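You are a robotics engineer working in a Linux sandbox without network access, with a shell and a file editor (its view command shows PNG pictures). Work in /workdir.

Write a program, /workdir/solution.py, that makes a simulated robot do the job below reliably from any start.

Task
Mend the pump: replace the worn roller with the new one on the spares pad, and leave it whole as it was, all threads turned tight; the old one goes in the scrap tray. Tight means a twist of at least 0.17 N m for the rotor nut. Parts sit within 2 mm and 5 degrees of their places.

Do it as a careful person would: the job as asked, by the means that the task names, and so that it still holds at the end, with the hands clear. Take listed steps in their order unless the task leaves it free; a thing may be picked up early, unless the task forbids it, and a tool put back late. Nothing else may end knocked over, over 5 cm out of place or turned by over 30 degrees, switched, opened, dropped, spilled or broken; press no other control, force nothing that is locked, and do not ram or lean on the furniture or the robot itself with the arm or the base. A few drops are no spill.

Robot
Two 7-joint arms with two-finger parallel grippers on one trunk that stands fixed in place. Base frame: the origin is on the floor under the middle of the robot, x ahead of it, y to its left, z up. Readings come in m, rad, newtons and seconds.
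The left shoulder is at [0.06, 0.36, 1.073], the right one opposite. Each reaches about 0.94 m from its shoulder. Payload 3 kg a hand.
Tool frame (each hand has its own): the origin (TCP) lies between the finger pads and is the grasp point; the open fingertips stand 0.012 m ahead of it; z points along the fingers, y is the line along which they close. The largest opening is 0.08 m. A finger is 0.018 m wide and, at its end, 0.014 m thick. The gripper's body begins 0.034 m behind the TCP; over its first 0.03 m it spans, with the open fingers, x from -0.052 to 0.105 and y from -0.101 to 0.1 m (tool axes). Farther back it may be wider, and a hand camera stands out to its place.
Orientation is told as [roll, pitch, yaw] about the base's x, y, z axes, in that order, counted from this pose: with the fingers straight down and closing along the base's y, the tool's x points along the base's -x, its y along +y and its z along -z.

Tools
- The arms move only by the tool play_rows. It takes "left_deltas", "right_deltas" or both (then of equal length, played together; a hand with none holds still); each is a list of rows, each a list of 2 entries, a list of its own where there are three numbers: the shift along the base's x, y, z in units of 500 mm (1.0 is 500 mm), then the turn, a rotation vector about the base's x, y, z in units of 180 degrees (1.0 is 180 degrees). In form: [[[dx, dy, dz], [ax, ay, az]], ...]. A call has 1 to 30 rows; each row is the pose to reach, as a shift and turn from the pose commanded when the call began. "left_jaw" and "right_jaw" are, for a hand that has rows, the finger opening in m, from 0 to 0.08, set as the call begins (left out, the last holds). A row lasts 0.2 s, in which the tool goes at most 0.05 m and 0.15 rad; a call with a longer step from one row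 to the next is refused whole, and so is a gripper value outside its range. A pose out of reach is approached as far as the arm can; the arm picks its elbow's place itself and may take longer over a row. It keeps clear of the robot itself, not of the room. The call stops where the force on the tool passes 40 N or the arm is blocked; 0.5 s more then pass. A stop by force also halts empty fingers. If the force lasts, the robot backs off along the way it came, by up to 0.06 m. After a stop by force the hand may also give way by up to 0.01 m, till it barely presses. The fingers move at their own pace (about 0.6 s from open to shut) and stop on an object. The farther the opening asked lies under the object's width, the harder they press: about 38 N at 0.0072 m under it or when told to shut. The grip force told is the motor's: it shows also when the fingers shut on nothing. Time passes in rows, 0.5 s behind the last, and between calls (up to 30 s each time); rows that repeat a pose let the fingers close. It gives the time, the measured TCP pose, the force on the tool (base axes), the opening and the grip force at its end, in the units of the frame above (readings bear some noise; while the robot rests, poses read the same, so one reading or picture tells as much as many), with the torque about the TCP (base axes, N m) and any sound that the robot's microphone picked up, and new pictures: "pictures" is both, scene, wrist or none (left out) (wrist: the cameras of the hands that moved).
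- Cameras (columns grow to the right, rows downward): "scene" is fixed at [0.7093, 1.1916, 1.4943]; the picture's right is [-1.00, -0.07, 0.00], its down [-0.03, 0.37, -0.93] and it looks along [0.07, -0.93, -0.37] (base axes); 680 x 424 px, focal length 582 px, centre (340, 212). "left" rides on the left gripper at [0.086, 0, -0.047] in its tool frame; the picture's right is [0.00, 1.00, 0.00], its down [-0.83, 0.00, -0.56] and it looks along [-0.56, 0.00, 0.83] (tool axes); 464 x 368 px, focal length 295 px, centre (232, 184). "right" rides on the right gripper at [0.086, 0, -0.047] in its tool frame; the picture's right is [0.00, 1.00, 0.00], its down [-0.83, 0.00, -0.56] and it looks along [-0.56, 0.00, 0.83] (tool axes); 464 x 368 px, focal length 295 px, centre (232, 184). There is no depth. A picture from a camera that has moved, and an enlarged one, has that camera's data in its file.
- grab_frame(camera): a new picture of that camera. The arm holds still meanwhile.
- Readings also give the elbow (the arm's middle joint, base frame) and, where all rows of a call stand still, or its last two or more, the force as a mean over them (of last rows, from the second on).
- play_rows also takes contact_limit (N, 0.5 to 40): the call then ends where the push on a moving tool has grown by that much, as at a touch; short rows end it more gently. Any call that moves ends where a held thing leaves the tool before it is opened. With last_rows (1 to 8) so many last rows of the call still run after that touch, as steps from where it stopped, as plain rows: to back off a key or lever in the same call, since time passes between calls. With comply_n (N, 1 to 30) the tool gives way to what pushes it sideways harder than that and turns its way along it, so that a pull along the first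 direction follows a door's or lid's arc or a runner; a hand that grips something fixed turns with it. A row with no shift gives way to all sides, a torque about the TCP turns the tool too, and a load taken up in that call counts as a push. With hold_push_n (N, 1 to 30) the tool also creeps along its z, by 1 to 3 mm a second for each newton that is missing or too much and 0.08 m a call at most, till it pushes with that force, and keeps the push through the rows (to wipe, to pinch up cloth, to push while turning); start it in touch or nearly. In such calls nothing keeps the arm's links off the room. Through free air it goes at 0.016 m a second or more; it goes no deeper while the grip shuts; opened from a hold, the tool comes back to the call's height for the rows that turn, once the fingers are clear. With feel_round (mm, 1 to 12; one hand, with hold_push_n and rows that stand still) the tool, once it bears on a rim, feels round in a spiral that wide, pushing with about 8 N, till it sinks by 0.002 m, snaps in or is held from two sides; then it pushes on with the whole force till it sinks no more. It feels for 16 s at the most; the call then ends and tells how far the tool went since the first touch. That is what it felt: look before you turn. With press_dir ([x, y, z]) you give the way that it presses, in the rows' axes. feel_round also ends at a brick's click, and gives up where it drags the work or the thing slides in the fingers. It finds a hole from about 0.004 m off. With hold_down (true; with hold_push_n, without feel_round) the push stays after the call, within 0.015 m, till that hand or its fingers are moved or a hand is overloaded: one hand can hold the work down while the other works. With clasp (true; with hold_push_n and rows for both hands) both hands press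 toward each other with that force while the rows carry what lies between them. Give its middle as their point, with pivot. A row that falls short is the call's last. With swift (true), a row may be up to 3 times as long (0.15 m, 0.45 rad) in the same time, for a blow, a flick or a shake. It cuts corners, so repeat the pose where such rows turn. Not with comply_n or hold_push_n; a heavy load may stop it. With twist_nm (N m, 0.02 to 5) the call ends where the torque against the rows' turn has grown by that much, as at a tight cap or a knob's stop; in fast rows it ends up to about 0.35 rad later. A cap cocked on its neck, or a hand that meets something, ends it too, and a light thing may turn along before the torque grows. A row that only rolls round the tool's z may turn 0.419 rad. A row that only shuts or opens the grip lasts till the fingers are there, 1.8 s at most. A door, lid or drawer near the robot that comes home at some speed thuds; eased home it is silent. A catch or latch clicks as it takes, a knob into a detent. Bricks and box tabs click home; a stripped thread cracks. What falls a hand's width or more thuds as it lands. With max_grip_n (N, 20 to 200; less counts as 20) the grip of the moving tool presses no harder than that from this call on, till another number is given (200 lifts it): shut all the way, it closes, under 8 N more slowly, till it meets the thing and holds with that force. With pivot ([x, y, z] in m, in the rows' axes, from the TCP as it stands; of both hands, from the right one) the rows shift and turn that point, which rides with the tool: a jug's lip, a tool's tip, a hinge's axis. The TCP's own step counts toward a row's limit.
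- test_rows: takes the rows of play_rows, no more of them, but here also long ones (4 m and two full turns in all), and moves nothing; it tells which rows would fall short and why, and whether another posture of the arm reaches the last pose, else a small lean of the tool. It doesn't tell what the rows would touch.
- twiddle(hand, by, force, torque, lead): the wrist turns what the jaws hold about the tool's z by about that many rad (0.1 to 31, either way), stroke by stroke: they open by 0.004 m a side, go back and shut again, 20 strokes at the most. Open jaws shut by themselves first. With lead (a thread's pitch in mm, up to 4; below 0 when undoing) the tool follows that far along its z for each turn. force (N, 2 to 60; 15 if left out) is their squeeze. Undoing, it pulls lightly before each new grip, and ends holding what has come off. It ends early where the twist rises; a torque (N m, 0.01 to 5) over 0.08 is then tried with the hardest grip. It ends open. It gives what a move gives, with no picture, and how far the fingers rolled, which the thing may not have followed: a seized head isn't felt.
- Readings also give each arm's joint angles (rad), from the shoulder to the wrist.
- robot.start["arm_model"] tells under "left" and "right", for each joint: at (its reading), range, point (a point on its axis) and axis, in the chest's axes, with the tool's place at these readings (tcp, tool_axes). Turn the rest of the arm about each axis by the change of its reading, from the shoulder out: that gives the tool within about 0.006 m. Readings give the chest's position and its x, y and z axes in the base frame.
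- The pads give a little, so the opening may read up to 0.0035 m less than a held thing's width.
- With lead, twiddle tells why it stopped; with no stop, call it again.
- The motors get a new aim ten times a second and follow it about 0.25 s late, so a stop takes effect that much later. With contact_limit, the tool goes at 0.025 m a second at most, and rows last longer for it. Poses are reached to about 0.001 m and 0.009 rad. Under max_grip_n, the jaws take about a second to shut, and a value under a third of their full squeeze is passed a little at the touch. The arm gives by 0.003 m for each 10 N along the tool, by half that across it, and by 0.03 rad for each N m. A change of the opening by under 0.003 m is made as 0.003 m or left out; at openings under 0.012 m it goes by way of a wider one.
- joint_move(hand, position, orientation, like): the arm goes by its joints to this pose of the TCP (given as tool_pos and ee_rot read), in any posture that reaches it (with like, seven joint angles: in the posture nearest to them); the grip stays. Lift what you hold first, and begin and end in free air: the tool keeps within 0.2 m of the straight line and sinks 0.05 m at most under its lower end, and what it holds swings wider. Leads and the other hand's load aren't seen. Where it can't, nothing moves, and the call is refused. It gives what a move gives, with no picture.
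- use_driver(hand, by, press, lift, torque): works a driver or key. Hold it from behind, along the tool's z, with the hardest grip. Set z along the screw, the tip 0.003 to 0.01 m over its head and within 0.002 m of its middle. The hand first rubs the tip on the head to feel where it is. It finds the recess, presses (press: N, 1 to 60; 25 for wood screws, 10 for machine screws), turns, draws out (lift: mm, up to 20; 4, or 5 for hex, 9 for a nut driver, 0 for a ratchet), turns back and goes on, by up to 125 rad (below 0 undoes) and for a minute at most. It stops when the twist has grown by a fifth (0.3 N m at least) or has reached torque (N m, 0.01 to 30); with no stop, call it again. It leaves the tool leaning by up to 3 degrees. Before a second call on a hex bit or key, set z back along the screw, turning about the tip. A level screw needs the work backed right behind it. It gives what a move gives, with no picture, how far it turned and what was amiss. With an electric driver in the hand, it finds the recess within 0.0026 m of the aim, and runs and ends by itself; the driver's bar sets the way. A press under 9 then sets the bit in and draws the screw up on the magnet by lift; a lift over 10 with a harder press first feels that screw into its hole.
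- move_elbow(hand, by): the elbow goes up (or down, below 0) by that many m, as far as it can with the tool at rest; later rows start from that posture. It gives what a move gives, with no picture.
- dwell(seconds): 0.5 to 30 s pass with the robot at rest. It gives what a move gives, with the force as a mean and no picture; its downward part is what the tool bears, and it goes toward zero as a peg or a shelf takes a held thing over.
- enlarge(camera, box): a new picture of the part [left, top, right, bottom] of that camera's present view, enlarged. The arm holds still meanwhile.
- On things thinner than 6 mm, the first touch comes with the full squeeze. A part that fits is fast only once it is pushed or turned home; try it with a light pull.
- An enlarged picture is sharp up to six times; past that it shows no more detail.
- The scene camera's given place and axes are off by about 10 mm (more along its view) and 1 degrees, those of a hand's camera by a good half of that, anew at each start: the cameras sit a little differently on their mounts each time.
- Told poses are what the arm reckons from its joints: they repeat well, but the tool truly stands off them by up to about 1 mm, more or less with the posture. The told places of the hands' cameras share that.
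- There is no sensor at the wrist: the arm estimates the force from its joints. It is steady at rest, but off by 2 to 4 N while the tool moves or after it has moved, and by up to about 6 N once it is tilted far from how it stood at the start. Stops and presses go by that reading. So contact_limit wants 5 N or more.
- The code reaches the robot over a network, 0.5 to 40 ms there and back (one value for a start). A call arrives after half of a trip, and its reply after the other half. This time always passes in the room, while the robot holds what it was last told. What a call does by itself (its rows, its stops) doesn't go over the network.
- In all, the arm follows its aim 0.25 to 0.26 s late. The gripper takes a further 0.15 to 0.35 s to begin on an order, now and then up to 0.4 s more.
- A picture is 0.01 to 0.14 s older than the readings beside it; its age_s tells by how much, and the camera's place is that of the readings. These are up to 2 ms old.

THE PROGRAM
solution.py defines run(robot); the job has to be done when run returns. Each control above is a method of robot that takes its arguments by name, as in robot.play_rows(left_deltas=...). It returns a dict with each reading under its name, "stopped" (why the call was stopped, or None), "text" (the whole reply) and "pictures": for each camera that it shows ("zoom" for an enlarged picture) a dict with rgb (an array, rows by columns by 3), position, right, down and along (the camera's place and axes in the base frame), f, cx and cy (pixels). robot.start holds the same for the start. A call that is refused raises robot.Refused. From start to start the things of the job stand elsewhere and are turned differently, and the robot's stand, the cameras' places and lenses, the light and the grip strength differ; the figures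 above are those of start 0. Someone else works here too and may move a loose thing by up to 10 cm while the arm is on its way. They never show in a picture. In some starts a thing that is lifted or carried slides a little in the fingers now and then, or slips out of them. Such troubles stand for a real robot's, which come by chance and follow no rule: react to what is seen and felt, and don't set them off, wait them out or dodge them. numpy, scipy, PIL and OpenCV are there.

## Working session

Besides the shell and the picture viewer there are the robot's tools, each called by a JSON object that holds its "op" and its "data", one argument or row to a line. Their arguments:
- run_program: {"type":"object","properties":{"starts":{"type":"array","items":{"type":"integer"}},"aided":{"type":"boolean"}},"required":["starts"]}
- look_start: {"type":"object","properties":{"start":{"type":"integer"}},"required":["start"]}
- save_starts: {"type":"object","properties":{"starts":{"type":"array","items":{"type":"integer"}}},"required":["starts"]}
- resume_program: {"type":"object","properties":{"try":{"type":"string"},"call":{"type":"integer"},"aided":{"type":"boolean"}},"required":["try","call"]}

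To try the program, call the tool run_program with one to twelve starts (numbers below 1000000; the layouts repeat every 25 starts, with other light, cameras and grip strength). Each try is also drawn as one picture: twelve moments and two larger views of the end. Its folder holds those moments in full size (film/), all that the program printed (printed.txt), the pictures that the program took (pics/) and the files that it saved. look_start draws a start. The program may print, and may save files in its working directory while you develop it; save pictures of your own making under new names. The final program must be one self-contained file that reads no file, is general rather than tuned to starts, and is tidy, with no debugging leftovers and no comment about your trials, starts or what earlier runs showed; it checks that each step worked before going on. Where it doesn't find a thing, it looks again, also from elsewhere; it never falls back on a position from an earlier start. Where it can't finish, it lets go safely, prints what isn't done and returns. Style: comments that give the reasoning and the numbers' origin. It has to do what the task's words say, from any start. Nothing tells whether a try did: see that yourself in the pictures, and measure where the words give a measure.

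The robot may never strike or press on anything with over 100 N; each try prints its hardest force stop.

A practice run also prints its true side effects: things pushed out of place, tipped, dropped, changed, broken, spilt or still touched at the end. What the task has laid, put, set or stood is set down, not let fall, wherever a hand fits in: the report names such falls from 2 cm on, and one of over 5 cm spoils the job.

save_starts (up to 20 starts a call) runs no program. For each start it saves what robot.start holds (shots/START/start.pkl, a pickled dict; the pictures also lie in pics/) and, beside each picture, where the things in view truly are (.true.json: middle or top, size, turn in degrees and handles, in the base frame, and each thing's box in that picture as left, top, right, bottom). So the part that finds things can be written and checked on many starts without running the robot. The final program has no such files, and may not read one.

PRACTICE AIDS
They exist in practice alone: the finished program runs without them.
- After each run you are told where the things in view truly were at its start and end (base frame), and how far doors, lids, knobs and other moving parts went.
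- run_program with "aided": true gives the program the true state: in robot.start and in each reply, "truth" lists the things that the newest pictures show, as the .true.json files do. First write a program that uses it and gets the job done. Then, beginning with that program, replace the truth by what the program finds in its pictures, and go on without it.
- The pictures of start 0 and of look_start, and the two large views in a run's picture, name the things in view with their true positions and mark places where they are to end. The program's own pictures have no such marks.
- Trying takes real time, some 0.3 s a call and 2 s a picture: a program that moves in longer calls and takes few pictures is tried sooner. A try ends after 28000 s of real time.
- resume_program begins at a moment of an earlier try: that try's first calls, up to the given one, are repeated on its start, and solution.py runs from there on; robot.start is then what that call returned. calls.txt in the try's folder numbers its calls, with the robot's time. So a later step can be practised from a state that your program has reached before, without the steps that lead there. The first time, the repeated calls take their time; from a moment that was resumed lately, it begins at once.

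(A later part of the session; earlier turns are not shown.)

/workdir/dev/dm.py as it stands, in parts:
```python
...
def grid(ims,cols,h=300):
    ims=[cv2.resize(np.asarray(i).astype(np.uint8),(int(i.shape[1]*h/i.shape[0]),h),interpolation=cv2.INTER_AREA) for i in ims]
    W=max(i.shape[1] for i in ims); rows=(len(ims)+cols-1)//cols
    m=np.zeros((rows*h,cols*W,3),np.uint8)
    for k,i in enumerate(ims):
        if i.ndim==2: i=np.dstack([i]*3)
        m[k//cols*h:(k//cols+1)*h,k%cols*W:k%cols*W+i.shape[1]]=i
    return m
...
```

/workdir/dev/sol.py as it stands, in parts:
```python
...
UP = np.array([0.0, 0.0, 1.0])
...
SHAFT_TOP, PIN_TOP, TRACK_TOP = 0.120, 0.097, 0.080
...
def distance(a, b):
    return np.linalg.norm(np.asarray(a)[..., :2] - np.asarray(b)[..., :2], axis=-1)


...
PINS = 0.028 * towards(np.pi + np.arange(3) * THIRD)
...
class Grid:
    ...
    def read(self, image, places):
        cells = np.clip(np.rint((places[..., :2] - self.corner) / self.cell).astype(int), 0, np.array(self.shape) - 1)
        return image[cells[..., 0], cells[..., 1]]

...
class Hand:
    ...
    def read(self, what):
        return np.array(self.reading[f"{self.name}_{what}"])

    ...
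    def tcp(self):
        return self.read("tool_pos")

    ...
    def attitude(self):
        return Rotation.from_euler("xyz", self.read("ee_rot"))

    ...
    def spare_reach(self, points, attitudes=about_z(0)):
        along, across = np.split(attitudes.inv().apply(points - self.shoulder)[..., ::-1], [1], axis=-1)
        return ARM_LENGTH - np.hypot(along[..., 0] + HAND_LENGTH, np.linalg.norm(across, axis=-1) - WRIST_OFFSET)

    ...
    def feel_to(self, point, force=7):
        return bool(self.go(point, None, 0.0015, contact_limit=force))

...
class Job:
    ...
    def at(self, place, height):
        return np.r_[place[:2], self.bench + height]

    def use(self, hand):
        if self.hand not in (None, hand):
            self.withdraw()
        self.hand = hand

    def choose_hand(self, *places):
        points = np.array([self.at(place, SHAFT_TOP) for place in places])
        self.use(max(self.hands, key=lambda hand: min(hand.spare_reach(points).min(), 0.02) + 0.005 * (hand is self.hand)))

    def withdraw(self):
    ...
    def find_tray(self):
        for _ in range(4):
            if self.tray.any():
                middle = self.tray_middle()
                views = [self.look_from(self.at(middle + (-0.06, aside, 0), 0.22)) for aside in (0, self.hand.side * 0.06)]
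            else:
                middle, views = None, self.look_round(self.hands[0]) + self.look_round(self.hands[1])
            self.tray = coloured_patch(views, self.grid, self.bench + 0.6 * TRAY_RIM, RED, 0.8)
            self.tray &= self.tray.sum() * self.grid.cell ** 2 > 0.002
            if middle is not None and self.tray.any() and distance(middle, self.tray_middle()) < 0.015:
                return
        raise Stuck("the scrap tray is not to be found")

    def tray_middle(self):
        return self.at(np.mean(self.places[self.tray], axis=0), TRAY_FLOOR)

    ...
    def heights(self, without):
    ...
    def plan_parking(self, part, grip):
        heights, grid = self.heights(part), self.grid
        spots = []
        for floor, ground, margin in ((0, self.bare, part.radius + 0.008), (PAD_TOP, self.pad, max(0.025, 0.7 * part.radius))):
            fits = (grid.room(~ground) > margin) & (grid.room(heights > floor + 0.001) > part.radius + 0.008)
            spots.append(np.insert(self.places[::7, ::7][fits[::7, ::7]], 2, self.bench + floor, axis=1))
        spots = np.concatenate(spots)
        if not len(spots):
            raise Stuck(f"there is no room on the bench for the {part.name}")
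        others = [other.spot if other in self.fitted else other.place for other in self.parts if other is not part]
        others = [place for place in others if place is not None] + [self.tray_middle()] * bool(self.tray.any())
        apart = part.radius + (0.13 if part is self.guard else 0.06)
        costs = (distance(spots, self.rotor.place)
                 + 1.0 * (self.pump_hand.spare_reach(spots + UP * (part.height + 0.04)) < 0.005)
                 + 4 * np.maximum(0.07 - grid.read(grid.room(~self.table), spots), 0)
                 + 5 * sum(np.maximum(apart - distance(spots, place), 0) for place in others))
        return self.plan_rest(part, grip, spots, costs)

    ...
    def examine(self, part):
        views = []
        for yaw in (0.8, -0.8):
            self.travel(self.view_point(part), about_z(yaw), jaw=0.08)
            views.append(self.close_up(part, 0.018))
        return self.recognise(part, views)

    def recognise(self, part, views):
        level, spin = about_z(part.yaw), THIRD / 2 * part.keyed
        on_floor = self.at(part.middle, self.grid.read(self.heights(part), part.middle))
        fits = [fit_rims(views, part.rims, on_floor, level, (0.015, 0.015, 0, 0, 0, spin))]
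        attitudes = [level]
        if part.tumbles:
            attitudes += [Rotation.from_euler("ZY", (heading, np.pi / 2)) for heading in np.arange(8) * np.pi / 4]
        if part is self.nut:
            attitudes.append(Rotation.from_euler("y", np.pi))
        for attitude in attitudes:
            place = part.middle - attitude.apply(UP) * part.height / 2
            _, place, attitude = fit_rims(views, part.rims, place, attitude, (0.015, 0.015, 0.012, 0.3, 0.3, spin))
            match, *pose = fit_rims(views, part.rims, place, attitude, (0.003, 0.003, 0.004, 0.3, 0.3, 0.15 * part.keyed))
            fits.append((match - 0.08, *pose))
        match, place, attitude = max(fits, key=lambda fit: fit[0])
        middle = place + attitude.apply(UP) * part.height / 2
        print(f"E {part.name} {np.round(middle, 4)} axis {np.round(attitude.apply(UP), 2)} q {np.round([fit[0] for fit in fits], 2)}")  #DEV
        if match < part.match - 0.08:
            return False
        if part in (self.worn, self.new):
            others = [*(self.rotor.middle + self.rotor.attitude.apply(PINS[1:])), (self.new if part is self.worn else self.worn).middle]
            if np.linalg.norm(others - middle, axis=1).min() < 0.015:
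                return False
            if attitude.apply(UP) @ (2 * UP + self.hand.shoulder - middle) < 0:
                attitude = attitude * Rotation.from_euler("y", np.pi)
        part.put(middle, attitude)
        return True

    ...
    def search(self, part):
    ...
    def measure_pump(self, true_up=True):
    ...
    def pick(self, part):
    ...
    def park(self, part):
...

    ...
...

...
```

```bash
    # ------------------------------------------------------------ handling parts

    def gauge(self, part, doubt=0.012, force=10):
        hand, top = self.hand, part.place + UP * (part.height + FINGERTIP)
        self.travel(top + UP * doubt, hand.aim, jaw=0.012)
        if hand.feel_to(top - UP * doubt):
            hand.press(force)
        level = hand.tcp[2] - FINGERTIP
        print(f"G {part.name} {level:.4f} {hand.reading.get('heard')}")  #DEV
        hand.move(top + UP * doubt)
        return level

    def close_on(self, part, opening=0.0):
        hand = self.hand
        hand.set_jaws(opening)
        if not (part.width - 0.004 < hand.read("finger_gap") < part.width + 0.003 and hand.read("finger_force") > 5):
            print("gap", hand.read("finger_gap"), hand.read("finger_force"))  #DEV
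            self.release(part)
            raise Mishap(f"the fingers missed the {part.name}")

    def release(self, part):
        self.hand.holding = None
        self.hand.set_jaws(part.width + 0.012)

    def pick(self, part):
        if part not in self.fitted and not self.examine(part):
            self.search(part)
        hand = self.hand
        if part is self.nut and distance(part.place, self.rotor.place) < 0.004:
            return self.unscrew()
        if part in self.fitted:
            point, attitude = part.place + UP * part.grip_height, about_z(wrap(self.rotor.yaw, np.pi))
        else:
            point, attitude = self.plan_grip(part)
        back, offset = attitude.apply(UP), point - part.place
        self.travel(point + back * STAND_OFF, attitude, jaw=part.width + 0.012)
        if not self.measure(part, 0.005):
            raise Mishap(f"the {part.name} is no longer where it was")
        point = part.place + offset
        hand.settle(point + back * (FINGERTIP + 0.011))
        if hand.feel_to(point, force=10) and np.linalg.norm(hand.tcp - point) > 0.003:
            raise Mishap(f"the fingers met something at the {part.name}")
        self.close_on(part)
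        self.take(part, point)

    def take(self, part, point):
        hand = self.hand
        hand.holding = part
        self.grip = Grip(hand.aim.inv().apply(part.middle - point), hand.aim.inv() * part.attitude)
        if part is self.stray:
            self.stray = None
        if part in self.fitted:
            self.fitted.remove(part)
            hand.move(self.at(hand.tcp, part.entry + 0.004 + part.grip_height))
        self.rise()

    def set_down(self, part, spot, attitude):
        hand, resting = self.hand, attitude * self.grip.attitude
        middle = spot + UP * part.half_height(resting.apply(UP))
        point = middle - attitude.apply(self.grip.middle)
        self.travel(point + UP * 0.018, attitude)
        if not hand.feel_to(point - UP * 0.008) or hand.tcp[2] > point[2] + 0.013:
            raise Mishap(f"the {part.name} did not come to rest where it should")
        if resting.apply(UP)[2] > 0.9:
            middle, resting = spot + UP * part.height / 2, about_z(lean_and_yaw(resting)[1])
        part.put(middle, resting)
        part.spot = None
        self.release(part)
        self.rise()

    def park(self, part):
        self.set_down(part, *self.plan_parking(part, self.grip))

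    def twist_in_hand(self, part):
        hand, attitude = self.hand, self.hand.attitude * self.grip.attitude
        place = hand.tcp - UP * part.grip_height
        match, _, fitted = fit_rims([hand.look_at(place, 0.05)], part.rims, place, attitude, (0.004, 0.004, 0.007, 0, 0, 0.2))
        print(f"H {np.degrees(lean_and_yaw(attitude.inv() * fitted)[1]):.1f} {np.round((_ - place) * 1000, 1)} q{match:.2f}")  #DEV
        return wrap(lean_and_yaw(fitted if match >= part.match else attitude)[1] - hand.yaw)

    def lower_onto_pump(self, part, attitude):
        hand, seated = self.hand, self.seat_of(part) + UP * (part.height / 2 - self.grip.middle[2])
        above = seated + UP * (part.entry + self.bench - self.seat_of(part)[2] + 0.01)
        self.travel(above, attitude)
        if part.keyed:
            attitude = about_z(hand.yaw + wrap(self.rotor.yaw - self.twist_in_hand(part) - hand.yaw, THIRD))
        hand.settle(above, attitude)
        for _ in range(3):
            if not hand.feel_to(seated - UP * 0.006):
                raise Mishap(f"the {part.name} met nothing at its seat")
            touched = hand.tcp[2]
            if part is not self.nut or touched > seated[2] + 0.003:
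                hand.press(12)
            print(f"L {part.name} {(touched - seated[2]) * 1000:.1f} {(hand.tcp[2] - seated[2]) * 1000:.1f}")  #DEV
            if hand.tcp[2] < seated[2] + 0.002 or hand.tcp[2] > touched - 0.001:
                break
        if hand.tcp[2] > seated[2] + 0.01:
            raise Mishap(f"the {part.name} stopped {(hand.tcp[2] - seated[2]) * 1000:.0f} mm short of its seat")

    def let_go_on_pump(self, part):
        self.release(part)
        self.fitted.append(part)
        self.place_pump(self.rotor.place, self.rotor.yaw)

    def check_seated(self, part):
        hand = self.hand
        proud = self.gauge(part, force=30 if part is self.guard else 10) - self.bench - part.seat - part.height
        if part is self.guard:
            fault = abs(proud) > (0.0018 if "snap" in hand.heard else 0.0005)
        else:
            fault = abs(proud) > 0.0018
        if part is self.new and not fault:
            self.measure_pump()
            fault = not self.measure(part, 0.004) or distance(part.place, self.seat_of(part)) > 0.003
        if fault:
            self.fitted.remove(part)
            self.stray, part.place = part, part.place + UP * proud
            raise Mishap(f"the {part.name} is not home on its seat")

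    # ------------------------------------------------------------ the nut's thread

    def comes_free(self):
        start = self.hand.tcp[2]
        self.hand.shift(0.003, 2)
        free = self.hand.tcp[2] - start > 0.0015
        print(f"pull {(self.hand.tcp[2] - start) * 1000:.1f} {self.hand.read('wrist_force')[2]}")  #DEV
        self.hand.shift(-0.003, 2)
        return free

    def grip_nut(self, roll, opening=0.0):
        hand, nut = self.hand, self.nut
        nut.place, nut.attitude = self.seat_of(nut), about_z(0)
        point = nut.place + UP * nut.grip_height
        if np.linalg.norm(hand.tcp - point) > 0.008:
            self.travel(point + UP * (FINGERTIP + 0.008), about_z(0), jaw=nut.width + 0.012)
            hand.move(point, contact_limit=10)
        hand.roll(roll - hand.wrist_roll, 0)
        hand.settle(point)
        self.close_on(nut, opening)
        return point

    def unscrew(self):
        low, high = self.hand.roll_range + (0.2, -0.2)
        for _ in range(2 * THREAD_TURNS + 3):
            point = self.grip_nut(low)
            turns = min((high - low) / (2 * np.pi), self.engaged)
            self.hand.roll(high - low, turns * PITCH)
            self.engaged -= turns
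            if self.engaged <= 0 and self.comes_free():
                return self.take(self.nut, point)
            self.release(self.nut)
        raise Stuck("the rotor nut does not come off")

    def start_thread(self):
        hand, nut = self.hand, self.nut
        low, high = hand.roll_range + (0.2, -0.2)
        self.engaged = 0
        self.travel(self.at(self.rotor.place, 0.16), about_z(0))
        self.lower_onto_pump(nut, about_z(hand.yaw + high - hand.wrist_roll))
        hand.shift(-0.001)
        turns = (high - low) / (2 * np.pi)
        hand.roll(low - high, -turns * PITCH)
        if self.comes_free():
            raise Mishap("the rotor nut did not take the thread")
        self.engaged = turns
        self.let_go_on_pump(nut)

    def tighten(self):
        hand, nut = self.hand, self.nut
        low, high = hand.roll_range + (0.2, -0.2)
        while self.engaged < THREAD_TURNS - 0.6:
            turns = min((high - low) / (2 * np.pi), THREAD_TURNS - 0.5 - self.engaged)
            self.grip_nut(high, nut.width - 0.004)
            hand.roll(-2 * np.pi * turns, -turns * PITCH)
            self.release(nut)
            self.engaged += turns
        resisted = False
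        for _ in range(24):
            self.grip_nut((low + high) / 2 + 0.7)
            before = hand.wrist_roll
            stopped = hand.roll(-1.45, 0, step=0.05, twist_nm=0.25)
            turned = before - hand.wrist_roll
            print(f"T {turned:.2f} {stopped[:60]} f{hand.read('finger_force')} {hand.read('torque')[2]}")  #DEV
            self.release(nut)
            self.engaged = min(self.engaged + turned / (2 * np.pi), THREAD_TURNS)
            if resisted and stopped and turned < 0.25:
                return
            resisted = bool(stopped)
        raise Mishap("the rotor nut does not come tight")

    # ------------------------------------------------------------ the steps

    def take_off(self, part):
        if part in self.fitted:
            self.choose_hand(self.rotor.place)
            self.measure_pump()
            self.pick(part)
            self.park(part)

    def spot_worn_roller(self):
        view, grid = self.look_from(self.at(self.rotor.place - (0.03, 0, 0), 0.2)), Grid(self.rotor.place, (0.16, 0.16), 0.001)
        wear = grid.read(likeness([view], grid, self.worn, self.worn.place[2]), self.rotor.place + self.rotor.attitude.apply(PINS))
        print("W", np.round(wear, 2))  #DEV
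        self.place_pump(self.rotor.place, self.rotor.yaw + THIRD * wear.argmax())

    def scrap_worn(self):
        worn = self.worn
        if self.tray.any():
            self.choose_hand(self.tray_middle())
        self.find_tray()
        if worn in self.fitted:
            self.choose_hand(worn.place, worn.place, (worn.place + self.tray_middle()) / 2)
            self.measure_pump()
            self.spot_worn_roller()
        else:
            self.choose_hand(worn.place, self.tray_middle())
        self.pick(worn)
        self.set_down(worn, *self.plan_rest(worn, self.grip, self.tray_middle()[None], np.zeros(1)))
        self.find_tray()
        if not (self.examine(worn) and self.grid.read(self.grid.room(~self.tray), worn.middle) > 0.008):
            raise Mishap("the worn roller is not in the scrap tray")

    def put_on(self, part):
        if part not in self.fitted:
            self.choose_hand(self.rotor.place)
            self.measure_pump()
            if self.hand.spare_reach(part.place + UP * part.grip_height) < -0.04:
                self.choose_hand(part.place)
            self.pick(part)
            if not (self.grip.straight and self.hand is self.pump_hand):
                raise Mishap(f"the {part.name} has to be set down and taken squarely")
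            self.hand.heard = ""
            if part is self.nut:
                self.start_thread()
            else:
                yaw = wrap(self.rotor.yaw, np.pi)
                if not part.tumbles:
                    period, yaw = THIRD if part.keyed else np.pi, self.rotor.yaw - lean_and_yaw(self.grip.attitude)[1]
                    yaw = wrap(yaw) if abs(wrap(yaw)) < 1.3 else wrap(yaw, period)
                self.lower_onto_pump(part, about_z(yaw))
                self.let_go_on_pump(part)
        if part is self.nut:
            self.tighten()
        self.check_seated(part)

    def recover(self, mishap):
        hand = self.hand
        if isinstance(mishap, Slipped):
            self.stray = part = hand.holding
            self.release(part)
            part.place = self.at(hand.tcp, min(self.grid.read(self.heights(part), hand.tcp), part.seat))
            part.attitude = about_z(part.yaw)
        self.rise()
        if self.stray and not hand.holding:
            self.pick(self.stray)
        if self.hand.holding:
            self.park(self.hand.holding)

    def attempt(self, step, *arguments):
        mishap = None
        for _ in range(8):
            try:
                if mishap:
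                    self.recover(mishap)
                return step(*arguments)
            except Mishap as error:
                print(f"Trying again: {error}.")
                mishap = error
        raise Stuck(str(mishap))

    def stand_clear(self):
        hand = self.hand or self.hands[0]
        try:
            if hand.holding:
                hand.go(self.at(hand.tcp, 0), None, 0.005, contact_limit=7)
                self.release(hand.holding)
            self.hand = hand
            self.withdraw()
        except (Mishap, self.robot.Refused) as reason:
            hand.holding = None
            print(f"The hand could not be drawn back: {reason}.")

    def steps(self):
        return [("find the pump and the things round it", self.survey),
                ("take the guard off", self.take_off, self.guard),
                ("undo the rotor nut", self.take_off, self.nut),
                ("take the rotor plate off", self.take_off, self.plate),
                ("put the worn roller in the scrap tray", self.scrap_worn),
                ("fit the new roller", self.put_on, self.new),
                ("refit the rotor plate", self.put_on, self.plate),
                ("refit and tighten the rotor nut", self.put_on, self.nut),
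                ("refit the guard", self.put_on, self.guard)]


def run(robot):
    job = Job(robot)
    robot.job = job  #DEV
    steps = job.steps()
    try:
        while steps:
            robot.tag = steps[0][0]  #DEV
            job.attempt(*steps[0][1:])
            steps.pop(0)
        print("The pump is mended.")
    except (Stuck, robot.Refused) as reason:
        print(f"Stopped: {reason}. Not done: {'; '.join(step[0] for step in steps)}.")
    job.stand_clear()
E
cat dev/p1.py dev/p2.py dev/p3.py > dev/sol.py; rm dev/p[123].py; dev/mk.sh; python3 -m pyflakes dev/sol.py 2>&1 | head; wc -l dev/sol.py; python3 -c "import scipy;print(scipy.__version__)"
```

```text
python3.13: No module named pyflakes
1170 dev/sol.py
1.16.1
```

{"op": "run_program", "data": {
  "starts": [133,135],
  "aided": true
}}

```text
start 133: the program ran to its end; ended at 640 s after 359 calls; force stops 0; side effects: none; picture: runs/020_start133/film.png
truly, at the start (base frame, m): roller middle [0.717, -0.056, 0.947], turned -90.0 degrees; roller middle [0.717, -0.104, 0.947], turned -90.0 degrees; roller middle [0.584, -0.061, 0.884], turned -66.0 degrees; rotor plate middle [0.696, -0.08, 0.969], turned -90.0 degrees; rotor nut middle [0.703, -0.08, 0.984], turned -90.0 degrees; pump guard middle [0.703, -0.08, 0.972], turned -90.0 degrees; worn roller middle [0.675, -0.08, 0.947], turned -90.0 degrees; scrap top [0.668, -0.28, 0.874], turned -90.0 degrees; scrap tray middle [0.668, -0.28, 0.882], turned -90.0 degrees; spares pad middle [0.658, 0.1, 0.871], turned -90.0 degrees; peristaltic pump middle [0.695, -0.08, 0.93], turned -90.0 degrees
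truly, at the end (base frame, m): roller middle [0.716, -0.056, 0.947], turned -91.0 degrees; roller middle [0.716, -0.104, 0.947], turned -90.0 degrees; roller middle [0.675, -0.08, 0.947], turned -65.0 degrees; rotor plate middle [0.695, -0.08, 0.969], turned -90.0 degrees; rotor nut middle [0.703, -0.08, 0.984], turned 157.0 degrees; pump guard middle [0.703, -0.08, 0.972], turned -91.0 degrees; worn roller middle [0.671, -0.28, 0.888], turned -93.0 degrees; scrap top [0.668, -0.28, 0.874], turned -90.0 degrees; scrap tray middle [0.668, -0.28, 0.882], turned -90.0 degrees
truly, parts that move: right lab cupboard door turns from 0 (shut) to 108 (open) degrees: 0 at the start, 0 to 0 on the way, 0 at the end; left lab cupboard door turns from 0 (shut) to 108 (open) degrees: 0 at the start, 0 to 0 on the way, 0 at the end
The pump is mended.

start 135: the program ran to its end; ended at 490 s after 253 calls; force stops 0; side effects: none; picture: runs/020_start135/film.png
truly, at the start (base frame, m): roller middle [0.717, 0.044, 0.947], turned -90.0 degrees; roller middle [0.717, -0.004, 0.947], turned -90.0 degrees; roller middle [0.606, 0.219, 0.886], turned -72.0 degrees; rotor plate middle [0.696, 0.02, 0.969], turned -90.0 degrees; rotor nut middle [0.703, 0.02, 0.984], turned -90.0 degrees; pump guard middle [0.703, 0.02, 0.972], turned -90.0 degrees; worn roller middle [0.675, 0.02, 0.947], turned -90.0 degrees; scrap top [0.668, -0.18, 0.874], turned -90.0 degrees; spares pad middle [0.649, 0.196, 0.871], turned -97.0 degrees; scrap tray middle [0.668, -0.18, 0.882], turned -90.0 degrees
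truly, at the end (base frame, m): roller middle [0.717, 0.044, 0.947], turned -90.0 degrees; roller middle [0.717, -0.004, 0.947], turned -90.0 degrees; roller middle [0.675, 0.02, 0.947], turned -73.0 degrees; rotor plate middle [0.771, -0.127, 0.878], turned 51.0 degrees; rotor nut middle [0.776, 0.314, 0.877], turned 39.0 degrees; pump guard middle [0.767, 0.171, 0.922], turned -90.0 degrees; worn roller middle [0.671, -0.18, 0.888], turned -89.0 degrees; scrap top [0.668, -0.18, 0.874], turned -90.0 degrees
truly, parts that move: left lab cupboard door turns from 0 (shut) to 108 (open) degrees: 0 at the start, 0 to 0 on the way, 0 at the end; right lab cupboard door turns from 0 (shut) to 108 (open) degrees: 0 at the start, 0 to 0 on the way, 0 at the end
Trying again: the rotor plate has to be set down and taken squarely.
Trying again: the rotor plate did not come to rest where it should.
Trying again: the rotor plate did not come to rest where it should.
Trying again: the rotor plate did not come to rest where it should.
Trying again: the rotor plate did not come to rest where it should.
Trying again: the rotor plate did not come to rest where it should.
Trying again: the rotor plate did not come to rest where it should.
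Trying again: the rotor plate did not come to rest where it should.
Stopped: the rotor plate did not come to rest where it should. Not done: refit the rotor plate; refit and tighten the rotor nut; refit the guard.
```

```bash
cd /workdir && cut -c1-150 runs/020_start133/log.txt; echo; sed -n '/G new/,$p' runs/020_start135/log.txt | cut -c1-170 | head -20; grep "E new" runs/020_start135/log.txt
```

```text
 30  37.8 M guard [ 0.7034 -0.0796  0.92  ] d[ 5.4 -1.6] yaw 0.000 q0.96
 33  46.0 G guard 1.0242 None
 34  46.7 C new roller [ 0.583 -0.062  0.87 ] 0.42
 34  46.7 P guard [ 0.843 -0.368  0.967] [0. 0. 0.] cost 0.32 0.32
 34  46.7 P rotor plate [0.65  0.094 0.892] [10.  0.  0.] cost 0.19 0.19
 34  46.7 P rotor nut [0.641 0.187 0.884] [0. 0. 0.] cost 0.27 0.27
 36  55.5 M guard [ 0.7022 -0.0797  0.9202] d[-1.2 -0.1] yaw 0.000 q0.87
 38  60.8 M guard [ 0.7027 -0.0798  0.9202] d[ 0.5 -0.1] yaw 0.000 q1.00
 38  60.8 true [-0.25  0.06  0.  ]
 40  62.2 M guard [ 0.7025 -0.0798  0.9202] d[ 0.  -0.1] yaw 0.000 q0.83
 47  71.9 P guard [ 0.843 -0.368  0.967] [0. 0. 0.] cost 0.32 0.32
 54  89.6 M rotor plate [ 0.702  -0.0799  0.9612] d[-0.5 -0.2] yaw -0.002 q0.40
111 183.9 pull 2.0 -0.6
114 186.3 P rotor nut [ 0.767 -0.25   0.884] [-40.   0.   0.] cost 0.20 0.20
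122 208.3 M rotor plate [ 0.7016 -0.0801  0.9612] d[-0.4 -0.2] yaw -0.003 q0.52
125 210.8 M rotor plate [ 0.7018 -0.0797  0.9612] d[0.2 0.4] yaw -0.008 q0.51
131 219.5 P rotor plate [0.666 0.094 0.892] [10.  0.  0.] cost 0.18 0.18
142 239.2 M rotor [ 0.7019 -0.0796  0.9332] d[0.3 0.5] yaw 0.016 q0.77
144 240.4 W [ 0.23 -0.   -0.01]
147 242.8 M worn roller [ 0.6738 -0.0797  0.9332] d[-0.1  0.4] yaw 0.016 q0.81
154 252.3 P worn roller [ 0.67  -0.28   0.901] [0. 0. 0.] cost 0.00 0.00
167 273.5 E worn roller [ 0.6705 -0.2794  0.8882] axis [0. 0. 1.] q [0.9  0.8  0.84 0.15 0.15 0.25 0.36 0.31 0.28 0.69]
169 287.2 M rotor [ 0.7018 -0.0794  0.9332] d[-0.1  0.2] yaw 0.013 q0.79
173 292.1 E new roller [ 0.5834 -0.0609  0.8842] axis [0. 0. 1.] q [0.95 0.87 0.26 0.87 0.33 0.26 0.15 0.3  0.37 0.87]
173 292.1 P new roller [ 0.583 -0.061  0.897] [0. 0. 0.] cost 0.28 0.38
176 310.2 M new roller [ 0.5833 -0.0608  0.8702] d[-0.1  0.1] yaw 0.000 q0.84
190 334.7 L new roller 0.9 0.9
196 345.8 G new roller 0.9612 None
200 348.9 M rotor [ 0.702  -0.0797  0.9332] d[ 0.2 -0.2] yaw -0.002 q0.77
201 348.9 M new roller [ 0.674  -0.0798  0.9332] d[-0.  -0.1] yaw -0.002 q0.65
203 350.1 M rotor [ 0.7019 -0.0797  0.9332] d[-0.1 -0. ] yaw -0.012 q0.79
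207 355.1 E rotor plate [0.6659 0.0947 0.8812] axis [0. 0. 1.] q [0.57 0.53]
207 355.1 P rotor plate [0.666 0.095 0.892] [10.  0.  0.] cost 0.28 0.28
210 365.9 M rotor plate [0.6653 0.0948 0.8732] d[-0.6  0. ] yaw 0.172 q0.55
218 378.0 H -0.5 [-0.   0.   0.9] q0.49
224 390.1 L rotor plate -0.1 -0.1
230 400.5 G rotor plate 0.9779 None
234 403.4 M rotor plate [ 0.7019 -0.0798  0.9612] d[ 0. -0.] yaw -0.004 q0.45
238 408.7 E rotor nut [ 0.7675 -0.2502  0.8772] axis [0. 0. 1.] q [0.94 0.86 0.25 0.24 0.25 0.26 0.14 0.14 0.25 0.26 0.28]
238 408.7 P rotor nut [ 0.768 -0.25   0.884] [-40.   0.   0.] cost 0.29 0.29
241 431.1 M rotor nut [ 0.7678 -0.2501  0.8702] d[0.3 0.2] yaw 1.478 q1.00
255 456.4 L rotor nut 0.2 0.2
258 461.4 pull 0.0 -1.6
305 543.7 T 1.37  f42.8 0.27
310 557.8 T 1.36  f42.8 0.08
317 570.7 T 0.97 stopped in row 22 (right hand): the torque grew by the amoun f42.7 -0.21
323 576.7 T 0.02 stopped in row 2 (right hand): the torque grew by the amount f43.3 0.05
329 586.0 G rotor nut 0.9921 None
333 590.8 M rotor plate [ 0.7017 -0.0797  0.9612] d[-0.2  0. ] yaw -0.012 q0.39
337 596.8 E guard [ 0.8427 -0.3678  0.9222] axis [0. 0. 1.] q [0.89 0.72]
337 596.8 P guard [ 0.843 -0.368  0.967] [0. 0. 0.] cost 0.28 0.28
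340 601.5 M guard [ 0.8426 -0.3672  0.8702] d[-0.1  0.6] yaw 0.000 q0.96
350 625.9 L guard 0.5 0.3
356 635.7 G guard 1.0241 snap
357 636.5 The pump is mended.

195 352.9 G new roller 0.9613 None
199 355.8 M rotor [0.7033 0.0206 0.9338] d[ 0.1 -0.1] yaw -0.000 q0.85
200 355.8 M new roller [0.6749 0.0206 0.9338] d[-0.4 -0. ] yaw -0.000 q0.66
202 356.9 M rotor [0.7032 0.0205 0.9338] d[-0.1 -0.1] yaw 0.006 q0.77
208 368.4 E rotor plate [0.6742 0.2977 0.8788] axis [0. 0. 1.] q [0.55 0.44]
208 368.4 P rotor plate [0.674 0.298 0.89 ] [-20.   0.   0.] cost 0.29 0.29
211 378.5 M rotor plate [0.6738 0.2978 0.8708] d[-0.4  0.2] yaw -0.347 q0.77
217 388.0 Trying again: the rotor plate has to be set down and taken squarely.
217 388.0 P rotor plate [ 0.765 -0.121  0.9  ] [140.  15.   0.] cost 0.73 0.73
221 403.9 Trying again: the rotor plate did not come to rest where it should.
222 406.2 P rotor plate [ 0.765 -0.121  0.9  ] [140.  15.   0.] cost 0.73 0.73
225 416.1 Trying again: the rotor plate did not come to rest where it should.
226 418.0 P rotor plate [ 0.765 -0.121  0.9  ] [140.  15.   0.] cost 0.73 0.73
230 428.8 Trying again: the rotor plate did not come to rest where it should.
231 431.1 P rotor plate [ 0.765 -0.121  0.9  ] [140.  15.   0.] cost 0.73 0.73
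235 441.7 Trying again: the rotor plate did not come to rest where it should.
236 443.8 P rotor plate [ 0.765 -0.121  0.9  ] [140.  15.   0.] cost 0.73 0.73
239 453.6 Trying again: the rotor plate did not come to rest where it should.
240 455.5 P rotor plate [ 0.765 -0.121  0.9  ] [140.  15.   0.] cost 0.73 0.73
243 465.4 Trying again: the rotor plate did not come to rest where it should.
171 299.0 E new roller [0.6069 0.2197 0.8859] axis [-0.24  0.03  0.97] q [0.48 0.75 0.78 0.76 0.14 0.78 0.48 0.75 0.28 0.67]
```

```bash
cd /workdir && python3 - <<'E'
s=open('dev/sol.py').read()
def rep(a,b):
    global s
    assert s.count(a)==1,(s.count(a),a); s=s.replace(a,b)
rep('''                 + 1.0 * (self.pump_hand.spare_reach(spots + UP * (part.height + 0.04)) < 0.005)
''','''                 + 1.0 * (np.max([hand.spare_reach(spots + UP * (part.height + 0.04)) for hand in self.pump_hands()], axis=0) < 0.005)
''')
rep('''    def choose_hand(self, *places):
        points = np.array([self.at(place, SHAFT_TOP) for place in places])
        self.use(max(self.hands, key=lambda hand: min(hand.spare_reach(points).min(), 0.02) + 0.005 * (hand is self.hand)))
''','''    def pump_hands(self):
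        spare = [hand.spare_reach(self.at(self.rotor.place, 0.16)) for hand in self.hands]
        return [hand for hand, reach in zip(self.hands, spare) if reach >= min(max(spare), 0.01)]

    def choose_hand(self, place, hands=None):
        point = self.at(place, 0.06)
        self.use(max(hands or self.hands, key=lambda hand: min(hand.spare_reach(point), 0.02) + 0.005 * (hand is self.hand)))
''')
rep('''        if not hand.feel_to(point - UP * 0.008) or hand.tcp[2] > point[2] + 0.013:
''','''        hand.feel_to(point - UP * 0.008)
        if hand.tcp[2] > point[2] + 0.013:
''')
rep('''            self.choose_hand(self.rotor.place)
            self.measure_pump()
            self.pick(part)
            self.park(part)''','''            self.choose_hand(self.rotor.place, self.pump_hands())
            self.measure_pump()
            self.pick(part)
            self.park(part)''')
rep('''        if self.tray.any():
            self.choose_hand(self.tray_middle())
        self.find_tray()
        if worn in self.fitted:
            self.choose_hand(worn.place, worn.place, (worn.place + self.tray_middle()) / 2)
            self.measure_pump()
            self.spot_worn_roller()
        else:
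            self.choose_hand(worn.place, self.tray_middle())
        self.pick(worn)
''','''        self.find_tray()
        if worn in self.fitted:
            self.choose_hand(self.tray_middle(), self.pump_hands())
            self.measure_pump()
            self.spot_worn_roller()
        self.pick(worn)
''')
rep('''                middle = self.tray_middle()
                views =''','''                middle = self.tray_middle()
                self.choose_hand(middle)
                views =''')
rep('''        if part not in self.fitted and not self.examine(part):
            self.search(part)
        hand = self.hand
''','''        if part not in self.fitted:
            if self.hand.spare_reach(part.place + UP * part.grip_height) < -0.02:
                self.choose_hand(part.place)
            if not self.examine(part):
                self.search(part)
        hand = self.hand
''')
rep('''            self.choose_hand(self.rotor.place)
            self.measure_pump()
            if self.hand.spare_reach(part.place + UP * part.grip_height) < -0.04:
                self.choose_hand(part.place)
''','''            self.choose_hand(part.place, self.pump_hands())
            self.measure_pump()
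''')
rep('''        for attitude in attitudes:
            place = part.middle''','''        for attitude in attitudes:
            if max(fit[0] for fit in fits) > 0.8:
                break
            place = part.middle''')
open('dev/sol.py','w').write(s)
E
cat > dev/rec.py <<'E'


import pickle, builtins, traceback
SAB=None
class Rec:
    def __init__(s,robot):
        s.r=robot; s.start=robot.start; s.Refused=robot.Refused; s.log=[]; s.tag=''; s.out=[]; s.t=0; s.done=set(); s.z0=None; s.up=False
        s.rng=np.random.default_rng(int(np.asarray(robot.start['pictures']['left']['rgb']).sum())+(SAB or {}).get('seed',0))
    def sabotage(s,k):
        h=s.job.hand; p=h and h.holding
        if not p: s.z0=None; s.up=False; return
        if s.z0 is None: s.z0=h.tcp[2]
        key=h.name+'_deltas'; rows=k.get(key)
        if rows is None or s.tag in s.done or not any(n in p.name for n in SAB['parts']) or 'hold_push_n' in k or k.get('contact_limit',99)<12: return
        for i,(sh,_) in enumerate(rows):
            s.up=s.up or h.tcp[2]+sh[2]*0.5>s.z0+0.03
            if s.up and s.rng.random()<SAB['p']:
                s.done.add(s.tag); kk=dict(k); kk[key]=rows[:i+1]; s.r.play_rows(**kk)
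                R=lambda r:Rotation.from_rotvec(np.array(r)*np.pi)
                rest=[[list(np.subtract(a,rows[i][0])),list((R(b)*R(rows[i][1]).inv()).as_rotvec()/np.pi)] for a,b in rows[i+1:i+4]] or [[[0,0,0],[0,0,0]]]*3
                r=dict(s.r.play_rows(**{key:rest,h.name+'_jaw':p.width+0.012})); r['stopped']='left the tool'
                print('DROP',p.name,np.round(np.array(r[h.name+'_tool_pos'])-s.job.at(s.job.rotor.place,p.grip_height),3)); return r
    def __getattr__(s,n):
        f=getattr(s.r,n)
        def call(**k):
            r=(SAB and n=='play_rows' and s.sabotage(k)) or f(**k)
            h=s.job.hand
            s.log.append(dict(call=n,tag=s.tag,args=k,rep=r,mount=h and h.camera.mount.copy(),white=h and h.camera.white)); s.t=r.get('t',s.t); return r
        return call
TN={'new roller':'roller','guard':'pump guard'}
_rec=Job.recognise
def _recognise(s,part,views):
    R=s.robot; g=(part.place.copy(),part.attitude); floor=s.grid.read(s.heights(part),part.middle); ok=_rec(s,part,views)
    T=[t for t in R.log[-1]['rep'].get('truth') or [] if t['name']==TN.get(part.name,part.name) and 'centre' in t]
    if part is s.new: T=[t for t in T if min(distance(t['centre'],p) for p in s.rotor.place+s.rotor.attitude.apply(PINS[1:]))>0.004]
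    R.log[-1]['exam']=dict(name=part.name,guess=g,floor=floor,bench=s.bench,truth=T,ok=ok)
    if T: print('   true',T[0]['centre'],'tilt',T[0]['tilt'],'yaw',T[0]['yaw'],'ok' if ok else 'REJECTED')
    return ok
Job.recognise=_recognise
_run=run
def run(robot):
    global print
    R=Rec(robot)
    def print(*a):
        m=' '.join(str(x) for x in a); R.out.append('%3d %5.1f %s'%(len(R.log),R.t,m)); R.log and R.log[-1].setdefault('said',[]).append(m)
        if m.startswith(('Stopped','The pump','The hand')): builtins.print(m[:110])
    try: _run(R)
    except Exception: R.out.append(traceback.format_exc()); builtins.print(traceback.format_exc()[-300:])
    finally:
        pickle.dump(dict(start=R.start,log=R.log),open('data.pkl','wb')); open('log.txt','w').write('\n'.join(R.out)+'\n')
E
cat > dev/mk.sh <<'E'
#!/bin/bash
cd /workdir
if [ "$1" = final ]; then grep -v '#DEV' dev/sol.py > solution.py; else cat dev/sol.py dev/rec.py | sed "s/^SAB=None/SAB=${1:-None}/" > solution.py; fi
python3 -c "import solution"
E
dev/mk.sh "dict(p=0.06,parts=['guard','nut','plate','roller'])"
```

```text
(no output)
```

{"op": "run_program", "data": {
  "starts": [135,125,129,141],
  "aided": true
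}}

```text
start 135: the program ran to its end; ended at 379 s after 212 calls; force stops 0; side effects: none; picture: runs/021_start135/film.png
truly, at the start (base frame, m): roller middle [0.717, 0.044, 0.947], turned -90.0 degrees; roller middle [0.717, -0.004, 0.947], turned -90.0 degrees; roller middle [0.606, 0.219, 0.886], turned -72.0 degrees; rotor plate middle [0.696, 0.02, 0.969], turned -90.0 degrees; rotor nut middle [0.703, 0.02, 0.984], turned -90.0 degrees; pump guard middle [0.703, 0.02, 0.972], turned -90.0 degrees; worn roller middle [0.675, 0.02, 0.947], turned -90.0 degrees; scrap top [0.668, -0.18, 0.874], turned -90.0 degrees; spares pad middle [0.649, 0.196, 0.871], turned -97.0 degrees; scrap tray middle [0.668, -0.18, 0.882], turned -90.0 degrees
truly, at the end (base frame, m): roller middle [0.717, 0.044, 0.947], turned -90.0 degrees; roller middle [0.717, -0.004, 0.947], turned -90.0 degrees; roller middle [0.606, 0.219, 0.886], turned -72.0 degrees; rotor plate middle [0.67, 0.136, 0.878], turned -134.0 degrees; rotor nut middle [0.776, 0.315, 0.877], turned 38.0 degrees; pump guard middle [0.767, 0.171, 0.922], turned -90.0 degrees; worn roller middle [0.675, 0.02, 0.947], turned -90.0 degrees; scrap top [0.668, -0.18, 0.874], turned -90.0 degrees
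truly, parts that move: left lab cupboard door turns from 0 (shut) to 108 (open) degrees: 0 at the start, 0 to 0 on the way, 0 at the end
Stopped: there is no room for the hand at the rotor plate. Not done: take the rotor plate off; put the worn ro

start 125: the program ran to its end; ended at 701 s after 347 calls; force stops 4, the hardest at 43 N; side effects: pp worn was dropped, not set down; picture: runs/021_start125/film.png
truly, at the start (base frame, m): roller middle [0.817, 0.144, 0.947], turned -90.0 degrees; roller middle [0.817, 0.096, 0.947], turned -90.0 degrees; roller middle [0.851, 0.29, 0.884], turned 70.0 degrees; rotor plate middle [0.796, 0.12, 0.969], turned -90.0 degrees; rotor nut middle [0.803, 0.12, 0.984], turned -90.0 degrees; pump guard middle [0.803, 0.12, 0.972], turned -90.0 degrees; worn roller middle [0.775, 0.12, 0.947], turned -90.0 degrees; scrap top [0.768, -0.08, 0.874], turned -90.0 degrees; scrap tray middle [0.768, -0.08, 0.882], turned -90.0 degrees; spares pad middle [0.758, 0.3, 0.871], turned -90.0 degrees; peristaltic pump middle [0.795, 0.12, 0.93], turned -90.0 degrees
truly, at the end (base frame, m): roller middle [0.815, 0.141, 0.947], turned -93.0 degrees; roller middle [0.813, 0.093, 0.947], turned -92.0 degrees; roller middle [0.851, 0.29, 0.884], turned 70.0 degrees; rotor plate middle [0.757, 0.296, 0.881], turned 62.0 degrees; rotor nut middle [0.81, 0.241, 0.877], turned 133.0 degrees; pump guard middle [0.767, 0.467, 0.922], turned -70.0 degrees; worn roller middle [0.956, -0.119, 0.884], turned -163.0 degrees; scrap top [0.768, -0.08, 0.874], turned -90.0 degrees
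truly, parts that move: left lab cupboard door turns from 0 (shut) to 108 (open) degrees: 0 at the start, 0 to 0 on the way, 0 at the end
Stopped: the worn roller is not to be found. Not done: put the worn roller in the scrap tray; fit the new roll

start 129: the program ran to its end; ended at 1263 s after 668 calls; force stops 0; side effects: none; picture: runs/021_start129/film.png
truly, at the start (base frame, m): roller middle [0.767, -0.006, 0.947], turned -90.0 degrees; roller middle [0.767, -0.054, 0.947], turned -90.0 degrees; roller middle [0.747, -0.146, 0.884], turned 105.0 degrees; rotor plate middle [0.746, -0.03, 0.969], turned -90.0 degrees; rotor nut middle [0.753, -0.03, 0.984], turned -90.0 degrees; pump guard middle [0.753, -0.03, 0.972], turned -90.0 degrees; worn roller middle [0.725, -0.03, 0.947], turned -90.0 degrees; scrap top [0.718, -0.23, 0.874], turned -90.0 degrees; spares pad middle [0.708, 0.15, 0.871], turned -90.0 degrees; scrap tray middle [0.718, -0.23, 0.882], turned -90.0 degrees; peristaltic pump middle [0.745, -0.03, 0.93], turned -90.0 degrees
truly, at the end (base frame, m): roller middle [0.766, -0.006, 0.947], turned -90.0 degrees; roller middle [0.766, -0.055, 0.947], turned -90.0 degrees; roller middle [0.724, -0.03, 0.947], turned 156.0 degrees; rotor plate middle [0.756, -0.037, 0.969], turned 30.0 degrees; rotor nut middle [0.752, -0.03, 0.984], turned 159.0 degrees; pump guard middle [0.842, -0.389, 0.922], turned -79.0 degrees; worn roller middle [0.72, -0.229, 0.888], turned -89.0 degrees; scrap top [0.717, -0.229, 0.874], turned -91.0 degrees
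truly, parts that move: right lab cupboard door turns from 0 (shut) to 108 (open) degrees: 0 at the start, 0 to 0 on the way, 0 at the end; left lab cupboard door turns from 0 (shut) to 108 (open) degrees: 0 at the start, 0 to 0 on the way, 0 at the end
Stopped: the rotor plate is not to be found. Not done: refit the guard.

start 141: the program ran to its end; ended at 671 s after 307 calls; force stops 0; side effects: pp worn was dropped, not set down; picture: runs/021_start141/film.png
truly, at the start (base frame, m): roller middle [0.717, 0.044, 0.947], turned -90.0 degrees; roller middle [0.717, -0.004, 0.947], turned -90.0 degrees; roller middle [0.825, 0.15, 0.884], turned 96.0 degrees; rotor plate middle [0.696, 0.02, 0.969], turned -90.0 degrees; rotor nut middle [0.703, 0.02, 0.984], turned -90.0 degrees; pump guard middle [0.703, 0.02, 0.972], turned -90.0 degrees; worn roller middle [0.675, 0.02, 0.947], turned -90.0 degrees; scrap top [0.668, -0.18, 0.874], turned -90.0 degrees; spares pad middle [0.658, 0.2, 0.871], turned -90.0 degrees; scrap tray middle [0.668, -0.18, 0.882], turned -90.0 degrees; peristaltic pump middle [0.695, 0.02, 0.93], turned -90.0 degrees
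truly, at the end (base frame, m): roller middle [0.717, 0.044, 0.947], turned -90.0 degrees; roller middle [0.717, -0.004, 0.947], turned -90.0 degrees; roller middle [0.825, 0.15, 0.884], turned 96.0 degrees; rotor plate middle [0.74, 0.153, 0.878], turned -174.0 degrees; rotor nut middle [0.791, 0.221, 0.877], turned -71.0 degrees; pump guard middle [0.655, 0.323, 0.922], turned -90.0 degrees; worn roller middle [0.675, 0.02, 0.947], turned -88.0 degrees; scrap top [0.668, -0.18, 0.874], turned -90.0 degrees
truly, parts that move: left lab cupboard door turns from 0 (shut) to 108 (open) degrees: 0 at the start, 0 to 0 on the way, 0 at the end
Stopped: the worn roller is not to be found. Not done: put the worn roller in the scrap tray; fit the new roll
```

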